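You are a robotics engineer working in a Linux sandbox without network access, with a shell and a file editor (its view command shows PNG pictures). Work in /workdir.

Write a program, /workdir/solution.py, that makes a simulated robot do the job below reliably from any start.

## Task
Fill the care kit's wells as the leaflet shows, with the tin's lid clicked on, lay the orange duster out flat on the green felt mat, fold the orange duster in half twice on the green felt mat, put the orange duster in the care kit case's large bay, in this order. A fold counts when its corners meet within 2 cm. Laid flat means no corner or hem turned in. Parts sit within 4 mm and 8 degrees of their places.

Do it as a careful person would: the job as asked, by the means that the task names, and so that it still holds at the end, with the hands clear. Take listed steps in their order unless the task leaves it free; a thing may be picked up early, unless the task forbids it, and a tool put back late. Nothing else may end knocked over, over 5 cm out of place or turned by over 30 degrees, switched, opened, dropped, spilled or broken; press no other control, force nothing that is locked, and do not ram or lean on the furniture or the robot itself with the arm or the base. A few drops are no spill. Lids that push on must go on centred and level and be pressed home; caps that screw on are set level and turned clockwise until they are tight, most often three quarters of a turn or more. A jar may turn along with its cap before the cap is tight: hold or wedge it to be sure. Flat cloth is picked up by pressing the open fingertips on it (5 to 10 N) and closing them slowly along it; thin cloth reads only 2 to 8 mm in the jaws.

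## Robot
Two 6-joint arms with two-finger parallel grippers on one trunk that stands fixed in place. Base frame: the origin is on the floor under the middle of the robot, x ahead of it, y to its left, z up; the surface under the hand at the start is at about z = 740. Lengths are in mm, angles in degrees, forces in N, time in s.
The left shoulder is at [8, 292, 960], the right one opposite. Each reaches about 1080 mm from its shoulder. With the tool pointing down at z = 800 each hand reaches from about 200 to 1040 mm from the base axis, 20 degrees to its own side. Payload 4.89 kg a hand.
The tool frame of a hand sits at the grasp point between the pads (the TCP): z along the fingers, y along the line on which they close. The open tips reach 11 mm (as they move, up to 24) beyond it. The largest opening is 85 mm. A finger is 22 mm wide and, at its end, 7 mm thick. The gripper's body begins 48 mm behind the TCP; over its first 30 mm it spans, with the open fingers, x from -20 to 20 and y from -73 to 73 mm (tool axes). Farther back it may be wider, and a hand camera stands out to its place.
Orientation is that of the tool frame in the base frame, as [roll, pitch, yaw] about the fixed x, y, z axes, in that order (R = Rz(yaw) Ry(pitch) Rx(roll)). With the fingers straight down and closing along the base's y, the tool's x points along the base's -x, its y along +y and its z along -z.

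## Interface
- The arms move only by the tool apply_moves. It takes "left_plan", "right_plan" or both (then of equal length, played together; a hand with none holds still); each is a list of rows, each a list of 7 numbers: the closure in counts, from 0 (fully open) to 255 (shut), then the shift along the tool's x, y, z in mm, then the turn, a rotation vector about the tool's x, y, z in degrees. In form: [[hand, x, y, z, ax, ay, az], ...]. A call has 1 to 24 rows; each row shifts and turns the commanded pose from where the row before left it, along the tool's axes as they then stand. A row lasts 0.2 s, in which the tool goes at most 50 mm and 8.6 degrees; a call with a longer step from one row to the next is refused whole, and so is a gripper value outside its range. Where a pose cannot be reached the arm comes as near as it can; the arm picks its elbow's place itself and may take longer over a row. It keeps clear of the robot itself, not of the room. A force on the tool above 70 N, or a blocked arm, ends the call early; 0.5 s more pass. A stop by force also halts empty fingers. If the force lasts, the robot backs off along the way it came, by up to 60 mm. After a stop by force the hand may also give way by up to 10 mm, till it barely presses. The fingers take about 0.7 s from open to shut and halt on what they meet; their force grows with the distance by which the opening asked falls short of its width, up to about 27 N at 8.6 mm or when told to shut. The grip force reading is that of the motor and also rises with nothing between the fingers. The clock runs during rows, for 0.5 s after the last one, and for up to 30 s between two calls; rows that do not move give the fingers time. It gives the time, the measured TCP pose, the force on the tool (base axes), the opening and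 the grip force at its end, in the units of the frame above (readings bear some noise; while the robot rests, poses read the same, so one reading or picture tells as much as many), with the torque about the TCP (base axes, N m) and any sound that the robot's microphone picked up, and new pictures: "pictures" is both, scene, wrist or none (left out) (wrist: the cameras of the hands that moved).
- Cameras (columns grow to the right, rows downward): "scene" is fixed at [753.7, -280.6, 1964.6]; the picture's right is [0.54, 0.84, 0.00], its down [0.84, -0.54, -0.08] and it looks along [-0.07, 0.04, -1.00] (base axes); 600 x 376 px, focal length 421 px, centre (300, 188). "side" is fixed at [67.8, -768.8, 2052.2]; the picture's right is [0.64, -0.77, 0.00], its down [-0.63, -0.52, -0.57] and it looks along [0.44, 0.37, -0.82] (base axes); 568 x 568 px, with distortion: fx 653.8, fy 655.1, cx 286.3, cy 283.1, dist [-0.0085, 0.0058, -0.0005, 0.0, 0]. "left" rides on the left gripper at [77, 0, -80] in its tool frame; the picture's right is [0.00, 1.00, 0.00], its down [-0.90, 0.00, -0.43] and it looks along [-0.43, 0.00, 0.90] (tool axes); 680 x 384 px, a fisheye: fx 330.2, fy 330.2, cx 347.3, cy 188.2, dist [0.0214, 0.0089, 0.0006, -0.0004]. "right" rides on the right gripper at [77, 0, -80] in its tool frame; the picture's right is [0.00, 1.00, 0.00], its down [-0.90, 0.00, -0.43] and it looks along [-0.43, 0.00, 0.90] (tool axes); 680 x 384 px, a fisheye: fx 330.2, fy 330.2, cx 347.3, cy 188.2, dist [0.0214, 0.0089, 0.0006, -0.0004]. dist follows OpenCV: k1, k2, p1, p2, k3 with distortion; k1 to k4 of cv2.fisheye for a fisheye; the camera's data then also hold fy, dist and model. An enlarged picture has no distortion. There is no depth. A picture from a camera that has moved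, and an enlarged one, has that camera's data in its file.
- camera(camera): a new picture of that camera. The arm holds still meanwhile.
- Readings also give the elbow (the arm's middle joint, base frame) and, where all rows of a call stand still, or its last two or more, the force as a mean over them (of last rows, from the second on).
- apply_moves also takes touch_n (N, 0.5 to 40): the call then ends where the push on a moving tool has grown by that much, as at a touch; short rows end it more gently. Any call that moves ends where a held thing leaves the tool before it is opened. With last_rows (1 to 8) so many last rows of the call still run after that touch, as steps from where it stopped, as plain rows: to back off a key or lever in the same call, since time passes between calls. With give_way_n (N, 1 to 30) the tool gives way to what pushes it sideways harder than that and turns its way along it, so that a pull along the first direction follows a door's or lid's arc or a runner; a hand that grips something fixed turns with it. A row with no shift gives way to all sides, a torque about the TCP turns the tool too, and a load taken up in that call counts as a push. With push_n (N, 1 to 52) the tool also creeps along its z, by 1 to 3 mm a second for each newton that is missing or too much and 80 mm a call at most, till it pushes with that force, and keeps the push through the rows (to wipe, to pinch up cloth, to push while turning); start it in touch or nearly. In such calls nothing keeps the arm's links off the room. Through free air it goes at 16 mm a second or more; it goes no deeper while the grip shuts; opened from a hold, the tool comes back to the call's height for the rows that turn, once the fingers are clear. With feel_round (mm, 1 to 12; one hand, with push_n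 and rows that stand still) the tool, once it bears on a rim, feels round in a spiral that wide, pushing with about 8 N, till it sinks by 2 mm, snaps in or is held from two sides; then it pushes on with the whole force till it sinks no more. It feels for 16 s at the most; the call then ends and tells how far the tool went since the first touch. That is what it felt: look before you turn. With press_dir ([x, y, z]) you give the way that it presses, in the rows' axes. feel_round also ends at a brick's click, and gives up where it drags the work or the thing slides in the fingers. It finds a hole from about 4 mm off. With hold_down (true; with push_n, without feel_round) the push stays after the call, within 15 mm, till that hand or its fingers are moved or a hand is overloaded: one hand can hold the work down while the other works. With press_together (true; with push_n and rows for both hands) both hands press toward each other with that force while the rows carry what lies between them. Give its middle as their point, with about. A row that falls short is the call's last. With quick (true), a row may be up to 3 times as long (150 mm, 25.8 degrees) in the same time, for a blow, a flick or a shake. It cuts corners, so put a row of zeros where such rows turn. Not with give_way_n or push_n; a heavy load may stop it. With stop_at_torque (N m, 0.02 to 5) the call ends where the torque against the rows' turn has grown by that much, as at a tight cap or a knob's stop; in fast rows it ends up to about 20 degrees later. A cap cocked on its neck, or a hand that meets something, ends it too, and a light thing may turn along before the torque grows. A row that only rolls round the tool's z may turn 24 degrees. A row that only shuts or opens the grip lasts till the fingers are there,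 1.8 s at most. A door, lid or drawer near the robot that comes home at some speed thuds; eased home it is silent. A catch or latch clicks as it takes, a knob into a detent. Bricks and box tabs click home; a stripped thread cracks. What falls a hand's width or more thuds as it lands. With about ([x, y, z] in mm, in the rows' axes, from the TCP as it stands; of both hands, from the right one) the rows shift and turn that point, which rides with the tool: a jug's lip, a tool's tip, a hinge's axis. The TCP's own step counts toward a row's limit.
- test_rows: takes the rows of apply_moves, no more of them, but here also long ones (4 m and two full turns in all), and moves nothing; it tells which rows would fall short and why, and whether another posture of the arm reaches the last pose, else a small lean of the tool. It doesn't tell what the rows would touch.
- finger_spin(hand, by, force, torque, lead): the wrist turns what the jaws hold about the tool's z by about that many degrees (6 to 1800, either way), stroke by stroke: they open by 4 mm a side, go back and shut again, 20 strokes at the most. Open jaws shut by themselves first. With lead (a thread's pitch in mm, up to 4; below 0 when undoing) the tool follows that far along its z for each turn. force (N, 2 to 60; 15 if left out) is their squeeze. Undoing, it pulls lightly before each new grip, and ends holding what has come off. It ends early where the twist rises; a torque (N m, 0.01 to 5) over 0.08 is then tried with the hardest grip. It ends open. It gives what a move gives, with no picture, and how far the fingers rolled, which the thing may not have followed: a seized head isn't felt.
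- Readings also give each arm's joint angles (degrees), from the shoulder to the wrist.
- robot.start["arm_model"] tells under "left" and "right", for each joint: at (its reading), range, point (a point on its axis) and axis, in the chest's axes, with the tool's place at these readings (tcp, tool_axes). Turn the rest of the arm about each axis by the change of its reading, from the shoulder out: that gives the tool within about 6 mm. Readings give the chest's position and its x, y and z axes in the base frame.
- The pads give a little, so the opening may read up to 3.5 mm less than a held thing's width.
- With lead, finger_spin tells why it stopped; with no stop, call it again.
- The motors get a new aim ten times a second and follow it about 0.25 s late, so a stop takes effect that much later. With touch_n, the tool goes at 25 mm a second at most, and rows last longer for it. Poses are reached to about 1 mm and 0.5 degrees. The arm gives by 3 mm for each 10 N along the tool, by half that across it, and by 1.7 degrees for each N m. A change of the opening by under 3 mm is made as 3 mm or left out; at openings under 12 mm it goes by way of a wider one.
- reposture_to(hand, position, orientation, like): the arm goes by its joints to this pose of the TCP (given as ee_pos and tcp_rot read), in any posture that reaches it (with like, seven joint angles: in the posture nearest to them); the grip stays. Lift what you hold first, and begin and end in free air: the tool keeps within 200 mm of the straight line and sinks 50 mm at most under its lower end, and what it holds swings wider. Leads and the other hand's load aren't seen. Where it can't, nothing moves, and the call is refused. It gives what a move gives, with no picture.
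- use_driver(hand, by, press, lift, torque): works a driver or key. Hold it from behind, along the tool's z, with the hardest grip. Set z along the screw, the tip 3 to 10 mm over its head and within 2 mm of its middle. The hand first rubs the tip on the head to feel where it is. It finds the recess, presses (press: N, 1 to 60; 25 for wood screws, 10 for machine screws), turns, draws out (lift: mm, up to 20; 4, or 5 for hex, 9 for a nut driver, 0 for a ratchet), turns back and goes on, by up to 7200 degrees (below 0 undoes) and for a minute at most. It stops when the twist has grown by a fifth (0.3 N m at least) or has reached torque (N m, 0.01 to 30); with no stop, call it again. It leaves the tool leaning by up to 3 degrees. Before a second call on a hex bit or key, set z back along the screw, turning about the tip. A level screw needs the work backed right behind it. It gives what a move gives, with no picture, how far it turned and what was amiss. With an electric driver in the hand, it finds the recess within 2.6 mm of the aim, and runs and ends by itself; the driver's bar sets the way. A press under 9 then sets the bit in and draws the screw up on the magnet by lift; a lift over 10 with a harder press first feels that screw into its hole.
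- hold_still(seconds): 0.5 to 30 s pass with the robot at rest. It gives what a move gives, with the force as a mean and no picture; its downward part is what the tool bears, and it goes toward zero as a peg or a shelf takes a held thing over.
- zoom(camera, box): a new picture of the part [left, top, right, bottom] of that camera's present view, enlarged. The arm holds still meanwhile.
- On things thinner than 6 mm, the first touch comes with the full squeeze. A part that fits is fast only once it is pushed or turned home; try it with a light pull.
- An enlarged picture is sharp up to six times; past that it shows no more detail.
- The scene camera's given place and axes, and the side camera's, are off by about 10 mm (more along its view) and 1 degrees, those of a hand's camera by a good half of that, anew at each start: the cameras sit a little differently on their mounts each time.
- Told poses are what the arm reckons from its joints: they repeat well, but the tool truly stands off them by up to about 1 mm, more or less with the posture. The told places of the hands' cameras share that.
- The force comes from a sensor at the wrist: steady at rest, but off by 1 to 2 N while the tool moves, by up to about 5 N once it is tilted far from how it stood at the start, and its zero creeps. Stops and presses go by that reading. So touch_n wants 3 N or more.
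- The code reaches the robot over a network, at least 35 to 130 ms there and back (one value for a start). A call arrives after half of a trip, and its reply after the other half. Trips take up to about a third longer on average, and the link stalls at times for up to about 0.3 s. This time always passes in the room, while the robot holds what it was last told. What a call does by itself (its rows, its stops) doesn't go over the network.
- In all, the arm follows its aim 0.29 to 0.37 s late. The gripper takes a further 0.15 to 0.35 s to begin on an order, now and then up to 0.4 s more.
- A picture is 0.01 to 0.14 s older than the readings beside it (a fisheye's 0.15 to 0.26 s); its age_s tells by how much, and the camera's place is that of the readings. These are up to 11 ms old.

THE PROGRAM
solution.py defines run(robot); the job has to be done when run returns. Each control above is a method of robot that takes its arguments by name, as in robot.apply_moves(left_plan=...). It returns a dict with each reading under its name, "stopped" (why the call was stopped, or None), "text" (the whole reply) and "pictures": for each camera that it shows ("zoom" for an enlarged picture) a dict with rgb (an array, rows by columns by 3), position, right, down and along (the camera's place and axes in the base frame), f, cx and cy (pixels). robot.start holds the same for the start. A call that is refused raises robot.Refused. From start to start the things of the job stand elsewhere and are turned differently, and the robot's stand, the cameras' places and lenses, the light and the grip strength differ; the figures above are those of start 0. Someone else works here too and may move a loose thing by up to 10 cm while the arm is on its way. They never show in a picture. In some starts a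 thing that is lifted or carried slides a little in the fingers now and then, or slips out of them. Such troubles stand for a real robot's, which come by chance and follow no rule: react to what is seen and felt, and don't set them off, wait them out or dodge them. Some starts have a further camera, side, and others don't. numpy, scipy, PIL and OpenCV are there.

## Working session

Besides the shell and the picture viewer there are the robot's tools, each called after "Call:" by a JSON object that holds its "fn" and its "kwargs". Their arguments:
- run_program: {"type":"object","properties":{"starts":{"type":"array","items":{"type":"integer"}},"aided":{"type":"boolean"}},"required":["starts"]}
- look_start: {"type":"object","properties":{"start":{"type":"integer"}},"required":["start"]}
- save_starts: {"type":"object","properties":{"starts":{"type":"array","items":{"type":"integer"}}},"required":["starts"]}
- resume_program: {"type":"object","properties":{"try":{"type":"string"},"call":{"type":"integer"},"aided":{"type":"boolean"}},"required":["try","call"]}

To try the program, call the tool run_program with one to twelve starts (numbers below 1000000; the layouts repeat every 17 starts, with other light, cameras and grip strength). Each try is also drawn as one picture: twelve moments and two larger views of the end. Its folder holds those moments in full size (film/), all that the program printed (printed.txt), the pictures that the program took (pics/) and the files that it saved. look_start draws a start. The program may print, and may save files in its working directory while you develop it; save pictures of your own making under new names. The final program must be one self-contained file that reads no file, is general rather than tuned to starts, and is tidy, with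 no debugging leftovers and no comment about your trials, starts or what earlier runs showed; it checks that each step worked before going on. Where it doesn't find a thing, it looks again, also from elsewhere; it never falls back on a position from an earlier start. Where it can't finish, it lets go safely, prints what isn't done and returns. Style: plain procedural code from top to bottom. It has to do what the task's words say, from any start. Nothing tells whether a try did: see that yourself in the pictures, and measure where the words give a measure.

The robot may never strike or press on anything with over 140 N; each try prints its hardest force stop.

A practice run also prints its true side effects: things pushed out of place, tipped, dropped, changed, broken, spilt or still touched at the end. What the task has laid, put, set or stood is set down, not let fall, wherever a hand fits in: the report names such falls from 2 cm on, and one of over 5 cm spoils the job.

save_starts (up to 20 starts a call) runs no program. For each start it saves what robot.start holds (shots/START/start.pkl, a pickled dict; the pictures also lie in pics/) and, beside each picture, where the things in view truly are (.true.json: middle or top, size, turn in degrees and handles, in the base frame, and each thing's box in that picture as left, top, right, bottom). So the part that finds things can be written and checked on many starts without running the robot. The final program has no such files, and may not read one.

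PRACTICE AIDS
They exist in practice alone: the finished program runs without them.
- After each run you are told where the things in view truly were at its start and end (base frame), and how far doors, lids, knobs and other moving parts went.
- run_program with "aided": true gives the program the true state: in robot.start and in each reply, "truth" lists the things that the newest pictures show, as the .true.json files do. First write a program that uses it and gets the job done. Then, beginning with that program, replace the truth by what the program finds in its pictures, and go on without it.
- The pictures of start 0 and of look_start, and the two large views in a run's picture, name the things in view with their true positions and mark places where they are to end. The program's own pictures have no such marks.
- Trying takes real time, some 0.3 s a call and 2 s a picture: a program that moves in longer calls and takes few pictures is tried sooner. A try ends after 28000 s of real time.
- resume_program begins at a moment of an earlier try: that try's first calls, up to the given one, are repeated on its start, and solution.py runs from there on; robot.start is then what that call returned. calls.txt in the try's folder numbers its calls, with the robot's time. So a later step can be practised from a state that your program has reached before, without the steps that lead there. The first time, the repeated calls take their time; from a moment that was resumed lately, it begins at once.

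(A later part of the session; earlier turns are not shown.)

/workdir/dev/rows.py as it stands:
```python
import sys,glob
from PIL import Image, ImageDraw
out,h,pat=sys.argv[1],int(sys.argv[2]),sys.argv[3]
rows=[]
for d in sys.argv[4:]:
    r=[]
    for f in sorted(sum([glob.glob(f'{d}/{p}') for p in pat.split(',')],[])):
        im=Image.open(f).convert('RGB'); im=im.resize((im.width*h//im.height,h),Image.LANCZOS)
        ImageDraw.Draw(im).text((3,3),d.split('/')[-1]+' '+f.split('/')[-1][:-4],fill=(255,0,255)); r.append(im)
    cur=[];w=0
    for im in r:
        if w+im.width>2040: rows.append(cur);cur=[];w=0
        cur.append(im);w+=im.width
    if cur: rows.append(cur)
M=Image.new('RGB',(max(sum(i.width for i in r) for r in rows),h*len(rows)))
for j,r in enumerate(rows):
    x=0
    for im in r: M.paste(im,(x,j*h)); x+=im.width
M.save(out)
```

Call:
{"fn": "run_program", "kwargs": {"starts": [52,54,56,57,58,61,62,63,64,65,66,67], "aided": true}}

```text
start 52: the program ran to its end; ended at 249 s after 129 calls; force stops 0; side effects: none; picture: runs/063_start52/film.png
truly, at the start (base frame, mm): care kit case middle [504.0, -375.0, 753.0], turned -80.0 degrees; beeswax tin middle [352.0, 307.0, 755.0], turned 73.0 degrees; buffing brush middle [552.0, 398.0, 755.0], turned 89.0 degrees; leather oil bottle middle [423.0, 470.0, 778.0], turned 130.0 degrees; leather dye bottle middle [456.0, 396.0, 774.0], turned 175.0 degrees; wool dauber middle [551.0, 510.0, 766.0], turned 27.0 degrees; edge slicker middle [428.0, 300.0, 754.0], turned -105.0 degrees; suede eraser middle [517.0, 286.0, 757.0], turned -114.0 degrees; beeswax tin lid middle [389.0, 397.0, 744.0], turned -103.0 degrees; orange duster middle [450.0, 80.0, 762.0], its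 own corners [[369.0, 92.0, 751.0], [445.0, 73.0, 742.0], [427.0, 10.0, 743.0], [480.0, 162.0, 743.0]], 22% lying open; green felt mat top [520.0, 20.0, 742.0], turned -90.0 degrees; care kit case's large bay top [581.0, -361.0, 746.0], turned -80.0 degrees; kit leaflet middle [709.0, 440.0, 873.0], turned -90.0 degrees
truly, at the end (base frame, mm): care kit case middle [504.0, -375.0, 753.0], turned -80.0 degrees; beeswax tin middle [352.0, 307.0, 755.0], turned 73.0 degrees; buffing brush middle [552.0, 398.0, 755.0], turned 89.0 degrees; leather oil bottle middle [423.0, 470.0, 778.0], turned 130.0 degrees; leather dye bottle middle [456.0, 396.0, 774.0], turned 175.0 degrees; wool dauber middle [551.0, 510.0, 766.0], turned 27.0 degrees; edge slicker middle [428.0, 300.0, 754.0], turned -105.0 degrees; suede eraser middle [517.0, 286.0, 757.0], turned -114.0 degrees; beeswax tin lid middle [389.0, 397.0, 744.0], turned -103.0 degrees; orange duster middle [526.0, 63.0, 745.0], its own corners [[590.0, -82.0, 743.0], [593.0, -64.0, 746.0], [574.0, 210.0, 743.0], [591.0, 192.0, 747.0]], 50% lying open; green felt mat top [520.0, 20.0, 742.0], turned -90.0 degrees; care kit case's large bay top [581.0, -361.0, 746.0], turned -80.0 degrees

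start 54: the program ran to its end; ended at 313 s after 153 calls; force stops 1, the hardest at 70 N; side effects: none; picture: runs/063_start54/film.png
truly, at the start (base frame, mm): care kit case middle [646.0, -544.0, 754.0], turned 16.0 degrees; beeswax tin middle [658.0, 13.0, 755.0], turned -8.0 degrees; buffing brush middle [577.0, 24.0, 755.0], turned 91.0 degrees; leather oil bottle middle [771.0, -34.0, 779.0], turned -157.0 degrees; leather dye bottle middle [634.0, 81.0, 774.0], turned -137.0 degrees; wool dauber middle [722.0, 191.0, 766.0], turned -114.0 degrees; edge slicker middle [613.0, 166.0, 754.0], turned -76.0 degrees; suede eraser middle [765.0, 95.0, 757.0], turned 144.0 degrees; beeswax tin lid middle [546.0, 164.0, 744.0], turned 87.0 degrees; orange duster middle [558.0, -110.0, 758.0], its own corners [[488.0, -125.0, 733.0], [541.0, -124.0, 745.0], [661.0, -198.0, 743.0], [548.0, -18.0, 741.0]], 33% lying open; green felt mat top [720.0, -230.0, 742.0], turned -90.0 degrees; care kit case's large bay top [625.0, -469.0, 748.0], turned 16.0 degrees; kit leaflet middle [909.0, 190.0, 873.0], turned -90.0 degrees
truly, at the end (base frame, mm): care kit case middle [646.0, -544.0, 754.0], turned 16.0 degrees; beeswax tin middle [658.0, 13.0, 755.0], turned -8.0 degrees; buffing brush middle [577.0, 24.0, 755.0], turned 91.0 degrees; leather oil bottle middle [805.0, -29.0, 776.0], turned -150.0 degrees; leather dye bottle middle [634.0, 81.0, 774.0], turned -137.0 degrees; wool dauber middle [722.0, 191.0, 766.0], turned -114.0 degrees; edge slicker middle [613.0, 166.0, 754.0], turned -76.0 degrees; suede eraser middle [765.0, 95.0, 757.0], turned 144.0 degrees; beeswax tin lid middle [546.0, 164.0, 744.0], turned 87.0 degrees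; orange duster middle [664.0, -306.0, 762.0], its own corners [[662.0, -206.0, 744.0], [725.0, -317.0, 748.0], [744.0, -340.0, 743.0], [702.0, -262.0, 773.0]], 20% lying open; green felt mat top [720.0, -230.0, 742.0], turned -90.0 degrees; care kit case's large bay top [625.0, -469.0, 748.0], turned 16.0 degrees

start 56: the program ran to its end; ended at 341 s after 178 calls; force stops 0; side effects: none; picture: runs/063_start56/film.png
truly, at the start (base frame, mm): care kit case middle [744.0, -432.0, 754.0], turned 19.0 degrees; beeswax tin middle [772.0, 137.0, 755.0], turned 94.0 degrees; buffing brush middle [687.0, 210.0, 755.0], turned 113.0 degrees; leather oil bottle middle [591.0, 199.0, 778.0], turned -74.0 degrees; leather dye bottle middle [591.0, 264.0, 774.0], turned 108.0 degrees; wool dauber middle [571.0, 109.0, 766.0], turned -55.0 degrees; edge slicker middle [732.0, 395.0, 754.0], turned -39.0 degrees; suede eraser middle [651.0, 390.0, 757.0], turned -154.0 degrees; beeswax tin lid middle [675.0, 305.0, 744.0], turned 31.0 degrees; orange duster middle [658.0, 90.0, 761.0], its own corners [[591.0, 152.0, 751.0], [649.0, 93.0, 743.0], [612.0, 53.0, 764.0], [707.0, 175.0, 741.0]], 25% lying open; green felt mat top [770.0, -80.0, 742.0], turned -90.0 degrees; care kit case's large bay top [718.0, -359.0, 748.0], turned 19.0 degrees
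truly, at the end (base frame, mm): care kit case middle [744.0, -432.0, 754.0], turned 19.0 degrees; beeswax tin middle [772.0, 137.0, 755.0], turned 94.0 degrees; buffing brush middle [687.0, 210.0, 755.0], turned 113.0 degrees; leather oil bottle middle [591.0, 199.0, 778.0], turned -74.0 degrees; leather dye bottle middle [591.0, 264.0, 774.0], turned 108.0 degrees; wool dauber middle [571.0, 109.0, 766.0], turned -55.0 degrees; edge slicker middle [732.0, 395.0, 754.0], turned -39.0 degrees; suede eraser middle [651.0, 390.0, 757.0], turned -154.0 degrees; beeswax tin lid middle [675.0, 305.0, 744.0], turned 31.0 degrees; orange duster middle [691.0, 33.0, 748.0], its own corners [[751.0, 99.0, 743.0], [758.0, 82.0, 756.0], [762.0, 103.0, 754.0], [758.0, 88.0, 743.0]], 26% lying open; green felt mat top [770.0, -80.0, 742.0], turned -90.0 degrees; care kit case's large bay top [718.0, -359.0, 748.0], turned 19.0 degrees

start 57: the program ran to its end; ended at 435 s after 217 calls; force stops 0; side effects: none; picture: runs/063_start57/film.png
truly, at the start (base frame, mm): care kit case middle [666.0, -409.0, 753.0], turned 151.0 degrees; beeswax tin middle [493.0, 214.0, 755.0], turned -152.0 degrees; buffing brush middle [574.0, 486.0, 755.0], turned -136.0 degrees; leather oil bottle middle [526.0, 390.0, 778.0], turned 140.0 degrees; leather dye bottle middle [719.0, 200.0, 774.0], turned -83.0 degrees; wool dauber middle [680.0, 492.0, 766.0], turned 30.0 degrees; edge slicker middle [624.0, 395.0, 754.0], turned 4.0 degrees; suede eraser middle [689.0, 282.0, 757.0], turned 60.0 degrees; beeswax tin lid middle [616.0, 201.0, 744.0], turned 155.0 degrees; orange duster middle [554.0, 57.0, 760.0], its own corners [[465.0, 90.0, 750.0], [535.0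, 50.0, 743.0], [570.0, -26.0, 755.0], [595.0, 135.0, 743.0]], 28% lying open; green felt mat top [670.0, -30.0, 742.0], turned -90.0 degrees; care kit case's large bay top [629.0, -478.0, 746.0], turned 151.0 degrees; kit leaflet middle [857.0, 382.0, 873.0], turned -90.0 degrees
truly, at the end (base frame, mm): care kit case middle [666.0, -409.0, 753.0], turned 151.0 degrees; beeswax tin middle [493.0, 214.0, 755.0], turned -152.0 degrees; buffing brush middle [574.0, 486.0, 755.0], turned -136.0 degrees; leather oil bottle middle [526.0, 390.0, 778.0], turned 140.0 degrees; leather dye bottle middle [719.0, 200.0, 774.0], turned -83.0 degrees; wool dauber middle [680.0, 492.0, 766.0], turned 30.0 degrees; edge slicker middle [624.0, 395.0, 754.0], turned 4.0 degrees; suede eraser middle [689.0, 282.0, 757.0], turned 60.0 degrees; beeswax tin lid middle [616.0, 201.0, 744.0], turned 155.0 degrees; orange duster middle [611.0, 15.0, 743.0], its own corners [[749.0, 151.0, 743.0], [746.0, -123.0, 751.0], [481.0, -117.0, 745.0], [474.0, 153.0, 748.0]], 98% lying open; green felt mat top [670.0, -30.0, 742.0], turned -90.0 degrees; care kit case's large bay top [629.0, -478.0, 746.0], turned 151.0 degrees

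start 58: the program ran to its end; ended at 545 s after 271 calls; force stops 0; side effects: none; picture: runs/063_start58/film.png
truly, at the start (base frame, mm): care kit case middle [873.0, -459.0, 753.0], turned -56.0 degrees; beeswax tin middle [855.0, 333.0, 755.0], turned -39.0 degrees; buffing brush middle [642.0, 441.0, 755.0], turned 74.0 degrees; leather oil bottle middle [829.0, 223.0, 778.0], turned 40.0 degrees; leather dye bottle middle [736.0, 230.0, 774.0], turned 35.0 degrees; wool dauber middle [752.0, 136.0, 766.0], turned 29.0 degrees; edge slicker middle [736.0, 422.0, 754.0], turned -33.0 degrees; suede eraser middle [686.0, 307.0, 757.0], turned -82.0 degrees; beeswax tin lid middle [842.0, 144.0, 744.0], turned 59.0 degrees; orange duster middle [746.0, 65.0, 762.0], its own corners [[712.0, 165.0, 746.0], [741.0, 62.0, 742.0], [703.0, -4.0, 743.0], [739.0, 162.0, 789.0]], 25% lying open; green felt mat top [820.0, -80.0, 742.0], turned -90.0 degrees; care kit case's large bay top [938.0, -415.0, 746.0], turned -56.0 degrees
truly, at the end (base frame, mm): care kit case middle [873.0, -459.0, 753.0], turned -56.0 degrees; beeswax tin middle [855.0, 333.0, 755.0], turned -39.0 degrees; buffing brush middle [642.0, 441.0, 755.0], turned 74.0 degrees; leather oil bottle middle [829.0, 223.0, 778.0], turned 40.0 degrees; leather dye bottle middle [736.0, 230.0, 774.0], turned 35.0 degrees; wool dauber middle [763.0, 152.0, 766.0], turned 26.0 degrees; edge slicker middle [736.0, 422.0, 754.0], turned -33.0 degrees; suede eraser middle [686.0, 307.0, 757.0], turned -82.0 degrees; beeswax tin lid middle [842.0, 144.0, 744.0], turned 59.0 degrees; orange duster middle [819.0, -37.0, 756.0], its own corners [[784.0, -96.0, 750.0], [921.0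, -71.0, 743.0], [909.0, -89.0, 743.0], [793.0, -58.0, 743.0]], 25% lying open; green felt mat top [820.0, -80.0, 742.0], turned -90.0 degrees; care kit case's large bay top [938.0, -415.0, 746.0], turned -56.0 degrees; kit leaflet middle [1009.0, 340.0, 873.0], turned -90.0 degrees

start 61: the program ran to its end; ended at 377 s after 205 calls; force stops 0; side effects: none; picture: runs/063_start61/film.png
truly, at the start (base frame, mm): care kit case middle [774.0, -441.0, 754.0], turned -133.0 degrees; beeswax tin middle [638.0, 118.0, 755.0], turned -140.0 degrees; buffing brush middle [638.0, 256.0, 755.0], turned -159.0 degrees; leather oil bottle middle [751.0, 168.0, 778.0], turned -119.0 degrees; leather dye bottle middle [588.0, 321.0, 774.0], turned 49.0 degrees; wool dauber middle [782.0, 95.0, 766.0], turned 107.0 degrees; edge slicker middle [774.0, 377.0, 754.0], turned 168.0 degrees; suede eraser middle [781.0, 251.0, 757.0], turned -100.0 degrees; beeswax tin lid middle [663.0, 369.0, 744.0], turned 63.0 degrees; orange duster middle [706.0, -17.0, 761.0], its own corners [[618.0, 4.0, 760.0], [690.0, -18.0, 743.0], [696.0, -78.0, 743.0], [722.0, 78.0, 741.0]], 25% lying open; green felt mat top [770.0, -130.0, 742.0], turned -90.0 degrees; care kit case's large bay top [831.0, -494.0, 747.0], turned -133.0 degrees; kit leaflet middle [956.0, 291.0, 873.0], turned -90.0 degrees
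truly, at the end (base frame, mm): care kit case middle [774.0, -441.0, 754.0], turned -133.0 degrees; beeswax tin middle [638.0, 118.0, 755.0], turned -140.0 degrees; buffing brush middle [638.0, 256.0, 755.0], turned -159.0 degrees; leather oil bottle middle [751.0, 168.0, 778.0], turned -119.0 degrees; leather dye bottle middle [588.0, 321.0, 774.0], turned 49.0 degrees; wool dauber middle [782.0, 95.0, 766.0], turned 107.0 degrees; edge slicker middle [774.0, 377.0, 754.0], turned 168.0 degrees; suede eraser middle [781.0, 251.0, 757.0], turned -100.0 degrees; beeswax tin lid middle [663.0, 369.0, 744.0], turned 63.0 degrees; orange duster middle [707.0, -17.0, 747.0], its own corners [[776.0, 41.0, 756.0], [771.0, 45.0, 751.0], [772.0, 46.0, 743.0], [768.0, 46.0, 743.0]], 24% lying open; green felt mat top [770.0, -130.0, 742.0], turned -90.0 degrees; care kit case's large bay top [831.0, -494.0, 747.0], turned -133.0 degrees; kit leaflet middle [956.0, 291.0, 873.0], turned -90.0 degrees

start 62: the program ran to its end; ended at 333 s after 170 calls; force stops 0; side effects: none; picture: runs/063_start62/film.png
truly, at the start (base frame, mm): care kit case middle [707.0, -507.0, 753.0], turned -85.0 degrees; beeswax tin middle [556.0, 99.0, 755.0], turned -4.0 degrees; buffing brush middle [619.0, 196.0, 755.0], turned -81.0 degrees; leather oil bottle middle [728.0, 155.0, 778.0], turned -104.0 degrees; leather dye bottle middle [522.0, 201.0, 774.0], turned 90.0 degrees; wool dauber middle [688.0, 16.0, 767.0], turned 124.0 degrees; edge slicker middle [690.0, 242.0, 754.0], turned 73.0 degrees; suede eraser middle [690.0, 70.0, 757.0], turned 140.0 degrees; beeswax tin lid middle [558.0, 362.0, 744.0], turned -148.0 degrees; orange duster middle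 [612.0, -64.0, 760.0], its own corners [[536.0, -20.0, 764.0], [601.0, -67.0, 742.0], [569.0, -114.0, 743.0], [644.0, 24.0, 742.0]], 24% lying open; green felt mat top [670.0, -180.0, 742.0], turned -90.0 degrees; care kit case's large bay top [784.0, -500.0, 746.0], turned -85.0 degrees; kit leaflet middle [866.0, 235.0, 873.0], turned -90.0 degrees
truly, at the end (base frame, mm): care kit case middle [707.0, -507.0, 753.0], turned -85.0 degrees; beeswax tin middle [556.0, 99.0, 755.0], turned -4.0 degrees; buffing brush middle [619.0, 196.0, 755.0], turned -81.0 degrees; leather oil bottle middle [728.0, 155.0, 778.0], turned -104.0 degrees; leather dye bottle middle [522.0, 201.0, 774.0], turned 90.0 degrees; wool dauber middle [739.0, 24.0, 753.0], turned 98.0 degrees; edge slicker middle [690.0, 242.0, 754.0], turned 73.0 degrees; suede eraser middle [690.0, 70.0, 757.0], turned 140.0 degrees; beeswax tin lid middle [558.0, 362.0, 744.0], turned -148.0 degrees; orange duster middle [589.0, -137.0, 745.0], its own corners [[655.0, -251.0, 746.0], [653.0, -4.0, 747.0], [651.0, -1.0, 746.0], [653.0, -236.0, 743.0]], 48% lying open; green felt mat top [670.0, -180.0, 742.0], turned -90.0 degrees; care kit case's large bay top [784.0, -500.0, 746.0], turned -85.0 degrees

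start 63: the program ran to its end; ended at 405 s after 200 calls; force stops 0; side effects: kit tin on the floor; picture: runs/063_start63/film.png
truly, at the start (base frame, mm): care kit case middle [838.0, -380.0, 753.0], turned -68.0 degrees; beeswax tin middle [577.0, 9.0, 757.0], turned -11.0 degrees; buffing brush middle [699.0, 390.0, 755.0], turned 135.0 degrees; leather oil bottle middle [755.0, 291.0, 778.0], turned 46.0 degrees; leather dye bottle middle [809.0, 371.0, 774.0], turned -128.0 degrees; wool dauber middle [671.0, 213.0, 766.0], turned 160.0 degrees; edge slicker middle [816.0, 461.0, 754.0], turned -84.0 degrees; suede eraser middle [620.0, 377.0, 757.0], turned -41.0 degrees; beeswax tin lid middle [596.0, 251.0, 744.0], turned -47.0 degrees; orange duster middle [604.0, 105.0, 751.0], its own corners [[500.0, 136.0, 709.0], [602.0, 100.0, 744.0], [687.0, -30.0, 743.0], [643.0, 208.0, 741.0]], 37% lying open; green felt mat top [770.0, -30.0, 742.0], turned -90.0 degrees; care kit case's large bay top [911.0, -351.0, 746.0], turned -68.0 degrees; kit leaflet middle [959.0, 390.0, 873.0], turned -90.0 degrees
truly, at the end (base frame, mm): care kit case middle [838.0, -380.0, 753.0], turned -68.0 degrees; beeswax tin middle [758.0, 60.0, 15.0], turned 93.0 degrees; buffing brush middle [699.0, 390.0, 755.0], turned 135.0 degrees; leather oil bottle middle [755.0, 291.0, 778.0], turned 46.0 degrees; leather dye bottle middle [809.0, 371.0, 774.0], turned -128.0 degrees; wool dauber middle [671.0, 213.0, 766.0], turned 160.0 degrees; edge slicker middle [816.0, 461.0, 754.0], turned -84.0 degrees; suede eraser middle [620.0, 377.0, 757.0], turned -41.0 degrees; beeswax tin lid middle [596.0, 251.0, 744.0], turned -47.0 degrees; orange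 duster middle [722.0, 21.0, 755.0], its own corners [[672.0, -48.0, 743.0], [613.0, 65.0, 743.0], [683.0, -5.0, 752.0], [848.0, -45.0, 743.0]], 34% lying open; green felt mat top [770.0, -30.0, 742.0], turned -90.0 degrees; care kit case's large bay top [911.0, -351.0, 746.0], turned -68.0 degrees; kit leaflet middle [959.0, 390.0, 873.0], turned -90.0 degrees

start 64: the program ran to its end; ended at 464 s after 230 calls; force stops 0; side effects: none; picture: runs/063_start64/film.png
truly, at the start (base frame, mm): care kit case middle [842.0, -383.0, 754.0], turned 20.0 degrees; beeswax tin middle [728.0, 278.0, 755.0], turned 151.0 degrees; buffing brush middle [857.0, 396.0, 755.0], turned 149.0 degrees; leather oil bottle middle [690.0, 203.0, 778.0], turned -13.0 degrees; leather dye bottle middle [815.0, 241.0, 774.0], turned 90.0 degrees; wool dauber middle [790.0, 185.0, 766.0], turned -78.0 degrees; edge slicker middle [907.0, 493.0, 754.0], turned -60.0 degrees; suede eraser middle [814.0, 291.0, 757.0], turned 92.0 degrees; beeswax tin lid middle [898.0, 227.0, 744.0], turned 34.0 degrees; orange duster middle [783.0, 46.0, 762.0], its own corners [[700.0, 33.0, 757.0], [771.0, 42.0, 743.0], [772.0, -19.0, 752.0], [765.0, 151.0, 743.0]], 27% lying open; green felt mat top [870.0, -30.0, 742.0], turned -90.0 degrees; care kit case's large bay top [815.0, -310.0, 748.0], turned 20.0 degrees
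truly, at the end (base frame, mm): care kit case middle [842.0, -383.0, 754.0], turned 20.0 degrees; beeswax tin middle [728.0, 278.0, 755.0], turned 151.0 degrees; buffing brush middle [857.0, 396.0, 755.0], turned 149.0 degrees; leather oil bottle middle [690.0, 203.0, 778.0], turned -13.0 degrees; leather dye bottle middle [815.0, 241.0, 774.0], turned 90.0 degrees; wool dauber middle [790.0, 185.0, 766.0], turned -78.0 degrees; edge slicker middle [907.0, 493.0, 754.0], turned -60.0 degrees; suede eraser middle [814.0, 291.0, 757.0], turned 92.0 degrees; beeswax tin lid middle [898.0, 227.0, 744.0], turned 34.0 degrees; orange duster middle [790.0, 11.0, 745.0], its own corners [[849.0, -122.0, 743.0], [840.0, -126.0, 759.0], [868.0, 144.0, 745.0], [838.0, 154.0, 743.0]], 52% lying open; green felt mat top [870.0, -30.0, 742.0], turned -90.0 degrees; care kit case's large bay top [815.0, -310.0, 748.0], turned 20.0 degrees

start 65: the program ran to its end; ended at 465 s after 233 calls; force stops 0; side effects: kit tin on the floor; picture: runs/063_start65/film.png
truly, at the start (base frame, mm): care kit case middle [753.0, -528.0, 753.0], turned -105.0 degrees; beeswax tin middle [521.0, -75.0, 756.0], turned -156.0 degrees; buffing brush middle [669.0, 132.0, 755.0], turned 103.0 degrees; leather oil bottle middle [758.0, 90.0, 778.0], turned 114.0 degrees; leather dye bottle middle [766.0, 234.0, 774.0], turned 23.0 degrees; wool dauber middle [618.0, 42.0, 766.0], turned 1.0 degrees; edge slicker middle [671.0, 274.0, 754.0], turned 157.0 degrees; suede eraser middle [592.0, 106.0, 757.0], turned -129.0 degrees; beeswax tin lid middle [562.0, 184.0, 744.0], turned 96.0 degrees; orange duster middle [599.0, -15.0, 765.0], its own corners [[529.0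, 43.0, 759.0], [589.0, -19.0, 743.0], [569.0, -66.0, 743.0], [618.0, 66.0, 756.0]], 24% lying open; green felt mat top [720.0, -180.0, 742.0], turned -90.0 degrees; care kit case's large bay top [829.0, -549.0, 746.0], turned -105.0 degrees; kit leaflet middle [909.0, 240.0, 873.0], turned -90.0 degrees
truly, at the end (base frame, mm):

start 66: the program ran to its end; ended at 323 s after 157 calls; force stops 0; side effects: none; picture: runs/063_start66/film.png
truly, at the start (base frame, mm): care kit case middle [697.0, -498.0, 753.0], turned 117.0 degrees; beeswax tin middle [508.0, 172.0, 755.0], turned -174.0 degrees; buffing brush middle [660.0, 405.0, 755.0], turned 82.0 degrees; leather oil bottle middle [520.0, 404.0, 778.0], turned -174.0 degrees; leather dye bottle middle [614.0, 195.0, 774.0], turned 48.0 degrees; wool dauber middle [530.0, 262.0, 766.0], turned 85.0 degrees; edge slicker middle [603.0, 312.0, 754.0], turned 149.0 degrees; suede eraser middle [699.0, 251.0, 757.0], turned -108.0 degrees; beeswax tin lid middle [516.0, 339.0, 744.0], turned 100.0 degrees; orange duster middle [606.0, 31.0, 761.0], its own corners [[530.0, 92.0, 761.0], [591.0, 41.0, 745.0], [572.0, -38.0, 747.0], [675.0, 114.0, 745.0]], 29% lying open; green felt mat top [670.0, -80.0, 742.0], turned -90.0 degrees; care kit case's large bay top [628.0, -534.0, 746.0], turned 117.0 degrees; kit leaflet middle [859.0, 340.0, 873.0], turned -90.0 degrees
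truly, at the end (base frame, mm): care kit case middle [697.0, -498.0, 753.0], turned 117.0 degrees; beeswax tin middle [508.0, 172.0, 755.0], turned -174.0 degrees; buffing brush middle [660.0, 405.0, 755.0], turned 82.0 degrees; leather oil bottle middle [520.0, 404.0, 778.0], turned -174.0 degrees; leather dye bottle middle [614.0, 195.0, 774.0], turned 48.0 degrees; wool dauber middle [530.0, 262.0, 766.0], turned 85.0 degrees; edge slicker middle [603.0, 312.0, 754.0], turned 149.0 degrees; suede eraser middle [699.0, 251.0, 757.0], turned -108.0 degrees; beeswax tin lid middle [516.0, 339.0, 744.0], turned 100.0 degrees; orange duster middle [644.0, -30.0, 763.0], its own corners [[552.0, 23.0, 743.0], [635.0, -64.0, 743.0], [740.0, -122.0, 744.0], [539.0, -17.0, 743.0]], 27% lying open; green felt mat top [670.0, -80.0, 742.0], turned -90.0 degrees; care kit case's large bay top [628.0, -534.0, 746.0], turned 117.0 degrees; kit leaflet middle [859.0, 340.0, 873.0], turned -90.0 degrees

start 67: the program ran to its end; ended at 419 s after 205 calls; force stops 0; side effects: none; picture: runs/063_start67/film.png
truly, at the start (base frame, mm): care kit case middle [714.0, -436.0, 754.0], turned -80.0 degrees; beeswax tin middle [549.0, 54.0, 755.0], turned 4.0 degrees; buffing brush middle [745.0, 121.0, 755.0], turned 77.0 degrees; leather oil bottle middle [682.0, 359.0, 778.0], turned 82.0 degrees; leather dye bottle middle [552.0, 230.0, 774.0], turned 37.0 degrees; wool dauber middle [649.0, 290.0, 766.0], turned -104.0 degrees; edge slicker middle [679.0, 217.0, 754.0], turned -165.0 degrees; suede eraser middle [580.0, 288.0, 757.0], turned 73.0 degrees; beeswax tin lid middle [675.0, 133.0, 744.0], turned -95.0 degrees; orange duster middle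 [620.0, -73.0, 761.0], its own corners [[534.0, -46.0, 756.0], [600.0, -82.0, 743.0], [592.0, -131.0, 743.0], [677.0, 17.0, 741.0]], 25% lying open; green felt mat top [720.0, -180.0, 742.0], turned -90.0 degrees; care kit case's large bay top [791.0, -422.0, 747.0], turned -80.0 degrees; kit leaflet middle [909.0, 240.0, 873.0], turned -90.0 degrees
truly, at the end (base frame, mm): care kit case middle [714.0, -436.0, 754.0], turned -80.0 degrees; beeswax tin middle [549.0, 54.0, 755.0], turned 4.0 degrees; buffing brush middle [745.0, 121.0, 755.0], turned 77.0 degrees; leather oil bottle middle [682.0, 359.0, 778.0], turned 82.0 degrees; leather dye bottle middle [552.0, 230.0, 774.0], turned 37.0 degrees; wool dauber middle [649.0, 290.0, 766.0], turned -104.0 degrees; edge slicker middle [679.0, 217.0, 754.0], turned -165.0 degrees; suede eraser middle [580.0, 288.0, 757.0], turned 73.0 degrees; beeswax tin lid middle [675.0, 133.0, 744.0], turned -95.0 degrees; orange duster middle [641.0, -137.0, 744.0], its own corners [[705.0, 1.0, 745.0], [704.0, 1.0, 743.0], [705.0, -273.0, 746.0], [707.0, -273.0, 747.0]], 52% lying open; green felt mat top [720.0, -180.0, 742.0], turned -90.0 degrees; care kit case's large bay top [791.0, -422.0, 747.0], turned -80.0 degrees
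```

```bash
cd /workdir; for s in 52 56 61 62 64 67; do echo "== $s"; L=runs/063_start$s/log.txt; grep -c "flat?" $L; awk '/measured/{f=1} f' $L | grep -v "^   cloth" | sed 's/^\[[0-9]*\/[0-9]* /[/; s/|  | gap/gap/; s/| stopped in row.*| gap/gap/' | cut -c1-130 | grep -v SHORT; done
```

```text
== 52
6
[#129] measured [129.  133.5 268.  288.8] 18.26 gap 85.1 85.1
UNFINISHED the duster doesn't get folded and put away
wall 08:09:21
== 56
6
[#144] measured [131.7 138.3 269.8 285.4] 9.56 gap 85.2 85.2
[#150] settle 0.0 1.3 -0.21 10.9 gap 23.6 51.2
[#151] settle 0.37 1.4 0.14 12.9 gap 23.6 51.2
[#152] gathered ('left', [-138.0, -79.0, 28.0], 29) ('right', [-29.0, -57.0, 26.0], 2) gap 2.0 7.7
[#155] caught 0.0 -1.7 gap 1.5 6.0
[#156] lifted gap 1.5 2.4
held {'left': np.float64(19.272330882358876), 'right': np.float64(43.293343293799516)}
[#159] laid gap 1.5 2.7
[#161] opened gap 50.0 49.6
[#163] released gap 50.0 49.6
[#171] stroked gap 50.0 71.2
[#174] case 0.84 [-0.4  0.2  0.   0.1] gap 50.0 71.2
[#178] measured [122.1 140.4 141.5 152.1] 5.99 gap 85.2 85.2
UNFINISHED the duster doesn't get folded and put away
wall 08:18:20
== 61
5
[#126] measured [134.4 137.  274.  274.3] 6.66 gap 85.3 85.3
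[#132] settle 0.0 1.5 -0.02 11.2 gap 23.8 50.8
[#133] gathered ('left', [-130.0, -80.0, 27.0], 28) ('right', [-24.0, -53.0, 26.0], 2) gap 4.7 2.9
[#136] caught 0.0 -1.5 gap 1.4 2.9
[#137] lifted gap 1.4 2.9
held {'left': np.float64(19.114926772027786), 'right': np.float64(44.71958903726449)}
[#140] laid gap 1.4 2.9
[#142] opened gap 50.4 50.4
[#144] released gap 50.4 50.4
[#152] stroked gap 50.4 70.6
[#155] case 0.95 [0.1 0.4 0.  0.1] gap 50.4 70.6
[#159] measured [136.2 138.  140.4 140.9] 6.24 gap 85.3 85.3
EDGE FLIP 1
[#164] settle 0.0 2.5 0.6 12.6 gap 85.3 51.1
[#165] gathered ('right', [-107.0, 112.0, 26.0], 3) gap 85.3 10.8
[#168] caught 0.33 3.0 gap 85.3 10.8
[#172] CATCH AGAIN gap 85.3 50.8
[#176] settle 0.0 2.3 0.77 11.3 gap 85.3 56.9
[#177] settle -0.41 2.1 0.47 11.3 gap 85.3 56.9
[#178] gathered ('right', [-103.0, 111.0, 26.0], 2) gap 85.3 10.4
[#181] caught 0.33 2.4 gap 85.3 10.1
[#185] CATCH AGAIN gap 85.3 56.5
[#189] settle 0.0 2.1 0.67 11.4 gap 85.3 63.7
[#190] settle -0.34 2.0 0.38 11.4 gap 85.3 63.4
[#191] gathered ('right', [-97.0, 112.0, 26.0], 3) gap 85.3 10.4
[#194] caught 0.25 2.5 gap 85.3 10.1
[#198] CATCH AGAIN gap 85.3 61.6
[#205] bay [] gap 85.3 85.3
[#205] bay gap 85.3 85.3
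UNFINISHED the duster doesn't get folded and put away
wall 08:20:13
== 62
7
[#148] measured [134.6 137.1 275.7 277.7] 3.8 gap 85.1 85.1
[#154] settle 0.0 1.3 0.02 13.5 gap 23.1 51.2
[#155] gathered ('left', [-136.0, -79.0, 27.0], 28) ('right', [-29.0, -54.0, 26.0], 2) gap 0.7 2.6
[#161] CATCH AGAIN gap 51.2 50.8
[#166] case 0.95 [-0.1  0.1  0.   0. ] gap 45.2 44.6
[#170] measured [135.3 138.  249.6 271.5] 8.54 gap 85.1 84.8
UNFINISHED the duster doesn't get folded and put away
wall 08:17:56
== 64
11
[#230] measured [113.4 151.  275.  284.6] 30.65 gap 84.8 85.2
UNFINISHED the duster doesn't get folded and put away
wall 08:27:38
== 67
9
[#205] measured [133.9 137.6 277.1 277.5] 11.05 gap 85.1 85.1
UNFINISHED the duster doesn't get folded and put away
wall 08:28:37
```

```bash
cd /workdir; python3 dev/rows.py pics/a.png 250 'd1[2-9]*.png,d2*.png' runs/063_start61; grep -A3 "#155\]" runs/063_start62/log.txt | cut -c1-260;  grep  "#16[0-9]\]" runs/063_start62/log.txt | cut -c1-300; for s in 52 54 56 57 58 61 62 63 64 65 66 67; do echo -n "$s: "; grep -E "flat\?|\] corner|\] hem|BRING|smoothing|slid" runs/063_start$s/log.txt | awk '{ if($3=="flat?") printf "| %s ", $4; else if($3=="hem") printf "h%s ", $4; else printf "%s ", $3}'; tail -2 runs/063_start$s/log.txt | head -1 | cut -c1-80; done
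```

```text
[1158/308 #155] gathered ('left', [-136.0, -79.0, 27.0], 28) ('right', [-29.0, -54.0, 26.0], 2) |  | gap 0.7 2.6
[1171/310 #156] SHORT left [-134.2  -76.3   29. ] [ 1.7  2.5 -7.6] 0.49 [] |  | gap 0.7 2.6
[1244/318 #161] CATCH AGAIN |  | gap 51.2 50.8
   cloth  [[-13, -72, 4], [-15, 174, 5], [-17, 177, 4], [-15, -57, 1]] open 0.48 top 17.0 sides [247.   4. 235.  15.] diag [250. 232.]
[1244/318 #161] CATCH AGAIN |  | gap 51.2 50.8
[1248/321 #162] SHORT left [-217.1  -99.4  147.8] [-77.  -11.3 107.1] 7.39 ['right hand out of reach, approached as far as the arm can: row 7 (row 7: joint 6 at its end (1 is at the shoulder); short by 11.0 mm and 1.0 degrees)'] |  | gap 29.0 55.4
[1264/330 #166] case 0.95 [-0.1  0.1  0.   0. ] |  | gap 45.2 44.6
52: | 0.22 h-0.9 corner | 0.27 h-0.36 corner | 0.35 h0.14 | 0.34 h-0.1 slid | 0.97 slid | 0.98 UNFINISHED the duster doesn't get folded and put away
54: | 0.28 h-1.09 corner | 0.37 h-0.74 slid | 0.84 h1.45 BRING | 0.46 h0.7 slid | 1.0 BRING UNFINISHED the duster doesn't get folded and put away
56: | 0.3 h-0.77 corner | 0.32 h-0.37 | 0.41 h0.44 slid | 0.92 h1.51 slid | 1.02 slid | 1.02 UNFINISHED the duster doesn't get folded and put away
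57: | 0.27 h-1.09 corner | 0.27 h-0.1 corner | 0.4 h-0.44 | 0.29 h0.27 corner | 0.6 h0.52 | 0.58 h0.93 | 0.77 h1.52 | 0.86 h0.78 | 0.81 h0.26 | 0.8 h0.18 slid | 1.01 smoothing UNFINISHED the duster doesn't come to lie flat
58: | 0.28 h-0.91 corner | 0.31 h-0.43 | 0.26 h-0.87 corner | 0.34 h-0.48 | 0.3 h-0.01 | 0.34 h-1.01 corner | 0.5 h-0.33 | 0.48 h0.16 slid | 1.0 slid | 1.0 BRING UNFINISHED the duster doesn't get folded and put away
61: | 0.26 h-1.09 corner | 0.35 h-0.12 slid | 0.63 h1.31 slid | 1.02 slid | 1.02 UNFINISHED the duster doesn't get folded and put away
62: | 0.25 h-0.79 corner | 0.28 h-0.59 corner | 0.33 h-0.39 | 0.44 h0.75 | 0.57 h1.19 slid | 1.01 slid | 1.01 UNFINISHED the duster doesn't get folded and put away
63: | 0.34 h-0.21 corner | 0.42 h0.24 slid | 0.67 h1.65 slid | 1.03 BRING UNFINISHED the duster doesn't get folded and put away
64: | 0.26 h-0.32 corner | 0.41 h0.95 slid | 0.86 h0.49 BRING | 0.38 h-0.34 | 0.39 h-0.39 corner | 0.46 h0.15 slid | 0.81 h0.98 | 0.7 h0.67 slid | 0.98 smoothing | 1.01 slid | 1.01 UNFINISHED the duster doesn't get folded and put away
65: | 0.25 h-1.54 corner | 0.3 h-0.61 corner | 0.34 h-0.75 | 0.36 h-0.64 slid | 0.87 h1.5 slid | 1.03 UNFINISHED the duster doesn't get folded and put away
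66: | 0.29 h-0.9 corner | 0.61 h-0.44 slid | 1.0 BRING UNFINISHED the duster doesn't get folded and put away
67: | 0.25 h-0.87 corner | 0.28 h-0.45 corner | 0.38 h-0.69 | 0.38 h-0.18 | 0.4 h-0.11 | 0.47 h0.32 | 0.66 h0.83 slid | 0.83 h1.69 slid | 1.03 UNFINISHED the duster doesn't get folded and put away
```

View /workdir/pics/a.png

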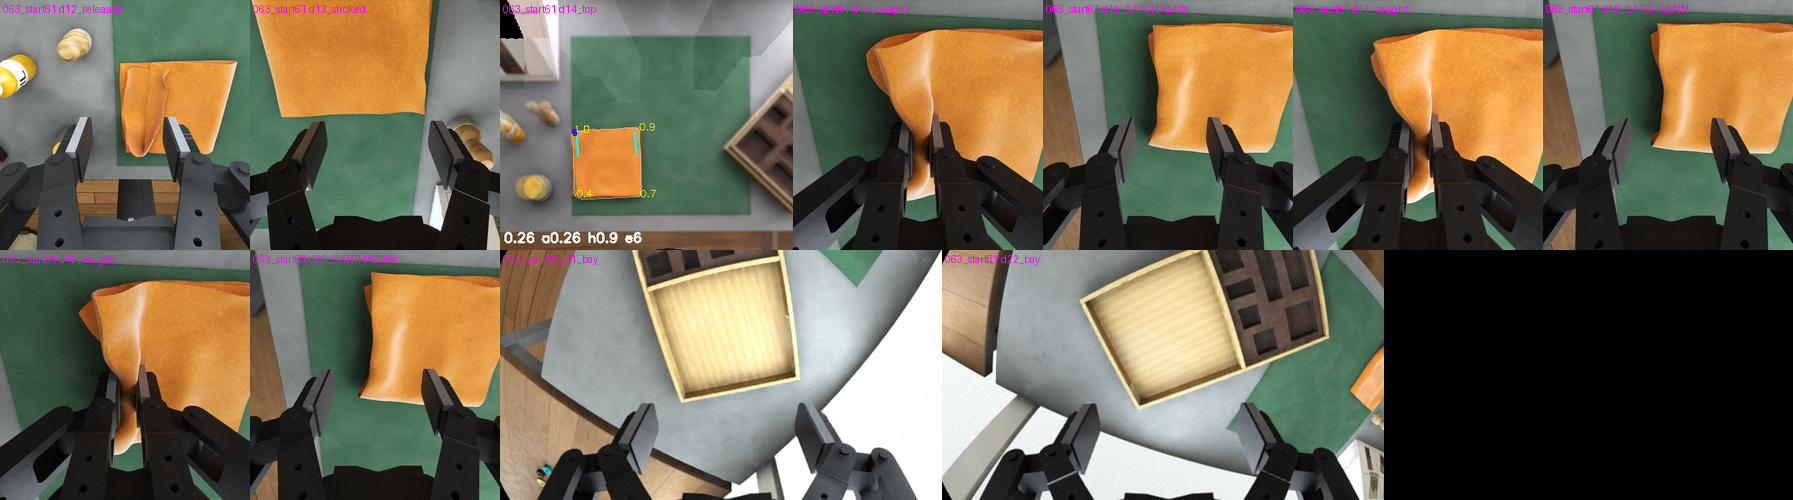

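```bash
cd /workdir; for s in 54 58 63 66 65 52; do echo "== $s"; L=runs/063_start$s/log.txt; n=$(grep -n "flat?" $L | tail -1 | cut -d: -f1); tail -n +$((n-1)) $L | sed 's/^\[[0-9]*\/[0-9]* /[/; s/|  | gap/gap/' | cut -c1-330 | head -12; done; grep -B3 -A1 BRING runs/063_start64/log.txt | cut -c1-300;  grep -m1 -B3 -A1 BRING runs/063_start54/log.txt | cut -c1-300
```

```text
== 54
   cloth  [[95, 164, 1], [95, -106, 1], [-180, -114, 3], [-181, 158, 1]] open 0.98 top 8.0 sides [271. 276. 273. 277.] diag [392. 383.]
[#117] flat? 1.0 [269.9 272.  266.2 269.9] 4.38 gap 85.2 85.2
[#121] gathered ('left', [-43.0, 147.0, 25.0], 0) ('right', [-43.0, -93.0, 26.0], 0) gap 1.9 1.9
   cloth  [[-14, 182, 1], [-14, -95, 4], [-15, -101, 1], [-13, 172, 1]] open 0.52 top 7.0 sides [278.   7. 274.  10.] diag [284. 268.]
[#130] measured [134.7 136.2 271.7 281.4] 5.37 gap 85.2 85.2
[#136] settle 0.0 1.6 0.15 12.9 gap 23.9 51.1
[#137] gathered ('left', [-135.0, -92.0, 26.0], 28) ('right', [-25.0, -71.0, 25.0], 3) gap 23.9 24.8
[#138] SHORT left [-132.7  -91.    30.9] [ 2.3  0.9 -5.5] 0.0 [] gap 1.6 2.5
[#140] caught 0.0 -2.2 gap 1.6 2.5
   cloth  [[-22, 167, 1], [-25, -70, 14], [-18, -69, 3], [-25, 165, 1]] open 0.46 top 28.0 sides [238.  13. 235.   4.] diag [237. 236.]
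[#141] lifted gap 1.6 2.5
held {'left': np.float64(7.219372990699937), 'right': np.float64(27.476164398152157)}
== 58
   cloth  [[-173, 160, 7], [-165, -111, 1], [109, -104, 2], [95, 159, 9]] open 0.97 top 10.0 sides [272. 275. 264. 269.] diag [388. 376.]
[#187] flat? 1.0 [274.9 273.2 261.7 270.7] 5.04 gap 85.3 85.3
[#191] gathered ('left', [-39.0, 148.0, 26.0], 0) ('right', [-28.0, -92.0, 25.0], 0) gap 2.2 2.2
   cloth  [[-17, 180, 1], [-13, -95, 3], [-15, -98, 5], [-18, 171, 13]] open 0.51 top 13.0 sides [276.   4. 270.  15.] diag [279. 267.]
[#200] measured [136.5 137.3 269.7 278.5] 6.81 gap 85.0 85.3
[#206] settle 0.0 1.6 0.24 12.1 gap 24.1 50.8
[#207] gathered ('left', [-130.0, -78.0, 28.0], 29) ('right', [-23.0, -50.0, 26.0], 2) gap 1.4 2.5
[#208] SHORT left [-130.2  -75.6   29.8] [ 0.1  2.3 -7.9] 0.54 [] gap 1.4 2.5
[#210] caught 0.0 -1.7 gap 1.4 2.5
   cloth  [[-18, 179, 1], [-18, -48, 6], [-22, -49, 15], [-20, 169, 13]] open 0.46 top 28.0 sides [228.  10. 219.  16.] diag [229. 218.]
[#211] lifted gap 1.4 2.5
held {'left': np.float64(19.410528100288072), 'right': np.float64(45.67214356398537)}
== 63
   cloth  [[-175, 171, 5], [100, 160, 1], [90, -113, 3], [-185, -101, 1]] open 1.0 top 8.0 sides [276. 274. 276. 273.] diag [390. 388.]
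[#103] flat? 1.03 [276.1 272.3 272.9 273.4] 5.24 gap 84.8 85.2
[#107] gathered ('left', [-40.0, 151.0, 25.0], 0) ('right', [-47.0, -94.0, 26.0], 0) gap 2.0 2.0
   cloth  [[-16, 183, 1], [-13, 179, 3], [-16, -97, 6], [-14, -91, 3]] open 0.52 top 9.0 sides [  5. 277.   7. 275.] diag [281. 271.]
[#116] measured [136.3 137.8 274.2 279.5] 3.67 gap 85.2 85.2
[#122] settle 0.0 1.7 0.17 12.6 gap 24.0 51.1
[#123] gathered ('left', [-134.0, -79.0, 26.0], 29) ('right', [-27.0, -53.0, 26.0], 2) gap 2.0 2.8
[#124] SHORT left [-133.9  -76.3   28.5] [ 0.3  3.1 -7.5] 0.67 [] gap 2.0 2.4
[#126] caught 0.0 -1.9 gap 2.0 2.4
   cloth  [[-20, 179, 1], [-14, 172, 3], [-17, -50, 15], [-15, -50, 6]] open 0.45 top 29.0 sides [  9. 223.   9. 230.] diag [230. 223.]
[#127] lifted gap 2.0 2.4
held {'left': np.float64(19.552475269918876), 'right': np.float64(44.920570108336534)}
== 66
   cloth  [[89, -106, 1], [-187, -92, 0], [-173, 165, 6], [97, 165, 1]] open 0.98 top 14.0 sides [277. 258. 271. 272.] diag [378. 384.]
[#74] flat? 1.0 [275.6 269.7 272.2 262. ] 4.92 gap 84.8 85.3
[#78] gathered ('left', [-39.0, 150.0, 25.0], 0) ('right', [-48.0, -87.0, 25.0], 0) gap 1.9 2.4
   cloth  [[-14, -97, 1], [-14, -92, 1], [-16, 179, 1], [-13, 178, 4]] open 0.5 top 15.0 sides [  5. 272.   4. 276.] diag [277. 271.]
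[#87] measured [136.4 136.6 266.4 277.5] 8.23 gap 85.3 85.3
[#93] settle 0.0 1.5 0.02 11.7 gap 24.0 51.3
[#94] gathered ('left', [-136.0, -77.0, 26.0], 28) ('right', [-26.0, -54.0, 26.0], 2) gap 1.9 2.7
[#95] SHORT left [-135.6  -75.2   30.3] [ 0.7  1.8 -5.9] 0.42 [] gap 1.1 2.4
[#97] caught 0.0 -1.9 gap 1.1 2.4
   cloth  [[-16, -52, 14], [-15, -51, 7], [-16, 179, 1], [-11, 175, 4]] open 0.45 top 28.0 sides [  7. 231.   7. 228.] diag [232. 227.]
[#98] lifted gap 1.1 2.4
held {'left': np.float64(19.00532133416554), 'right': np.float64(44.38694141975011)}
== 65
   cloth  [[-56, -55, 5], [-122, 204, 2], [-168, 131, 1], [-237, -42, -4]] open 0.56 top 30.0 sides [268.  86. 187. 182.] diag [218. 273.]
[#135] flat? 1.03 [275.2 274.5 268.8 276.3] 8.4 gap 85.3 85.3
[#139] gathered ('left', [-45.0, 147.0, 25.0], 0) ('right', [-43.0, -95.0, 25.0], 0) gap 4.3 2.2
   cloth  [[-56, -55, 5], [-122, 204, 2], [-168, 131, 1], [-237, -42, -4]] open 0.56 top 30.0 sides [268.  86. 187. 182.] diag [218. 273.]
[#148] measured [134.2 138.3 273.7 276.9] 5.66 gap 85.3 85.3
[#154] settle 0.0 1.5 -0.41 10.8 gap 23.0 51.1
[#155] settle 0.53 1.7 0.29 11.0 gap 23.0 51.1
[#156] gathered ('left', [-132.0, -79.0, 26.0], 29) ('right', [-24.0, -51.0, 25.0], 3) gap 2.2 3.2
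[#157] SHORT left [-130.5  -76.4   28.7] [ 1.6  2.5 -7.6] 0.59 [] gap 2.2 3.2
[#159] caught 0.0 -1.9 gap 2.2 3.2
   cloth  [[-56, -55, 5], [-122, 204, 2], [-168, 131, 1], [-237, -42, -4]] open 0.56 top 30.0 sides [268.  86. 187. 182.] diag [218. 273.]
[#160] lifted gap 2.2 3.2
== 52
   cloth  [[134, -98, 3], [-138, -131, 1], [-176, 137, 7], [91, 160, 5]] open 0.95 top 15.0 sides [275. 272. 269. 263.] diag [390. 372.]
[#116] flat? 0.98 [272.4 274.  261.6 268.4] 9.01 gap 85.1 85.1
[#120] gathered ('left', [-45.0, 135.0, 26.0], 0) ('right', [-7.0, -101.0, 25.0], 0) gap 2.1 2.1
   cloth  [[70, -103, 1], [73, -85, 4], [54, 188, 1], [71, 170, 5]] open 0.5 top 17.0 sides [ 18. 275.  25. 274.] diag [292. 256.]
[#129] measured [129.  133.5 268.  288.8] 18.26 gap 85.1 85.1
UNFINISHED the duster doesn't get folded and put away
wall 08:09:21
[458/139 #74] hem 0.49 |  | gap 84.8 85.2
[489/154 #79] gathered ('left', [56.0, 87.0, 25.0], 6) ('right', [-168.0, 92.0, 25.0], 0) |  | gap 7.6 2.4
[500/157 #81] SHORT left [55.3 82.4 38.3] [ 165.3  -64.7 -280.8] 91.2 ['left hand out of reach, approached as far as the arm can: row 1 (row 1: the arm would meet the other arm; short by 23.0 mm and 2.0 degrees)'] |  | gap 1.6 2.0
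[500/157 #81] BRING BACK |  | gap 1.6 2.0
[505/158 #82] SHORT left [54.4 82.  71. ] [  -0.9   -0.4 -247. ] 12.45 ['left hand out of reach, approached as far as the arm can: row 1 (row 1: the arm would meet the other arm; short by 15.0 mm and 1.0 degrees)'] |  | gap 1.6 2.0
[439/149 #74] flat? 0.84 [276.1 240.6 268.7 214.6] 19.14 |  | gap 84.9 85.2
[439/149 #74] hem 1.45 |  | gap 84.9 85.2
[465/161 #78] gathered ('left', [-145.0, 150.0, 25.0], 0) ('right', [89.0, 78.0, 28.0], 0) |  | gap 8.4 1.9
[484/167 #80] BRING BACK | stopped in row 17 (left hand): the force on the to | gap 2.5 1.9
   cloth  [[71, 130, 1], [67, -67, 0], [-81, -111, 4], [-114, 148, 9]] open 0.5 top 47.0 sides [198. 155. 262. 187.] diag [286. 283.]
```

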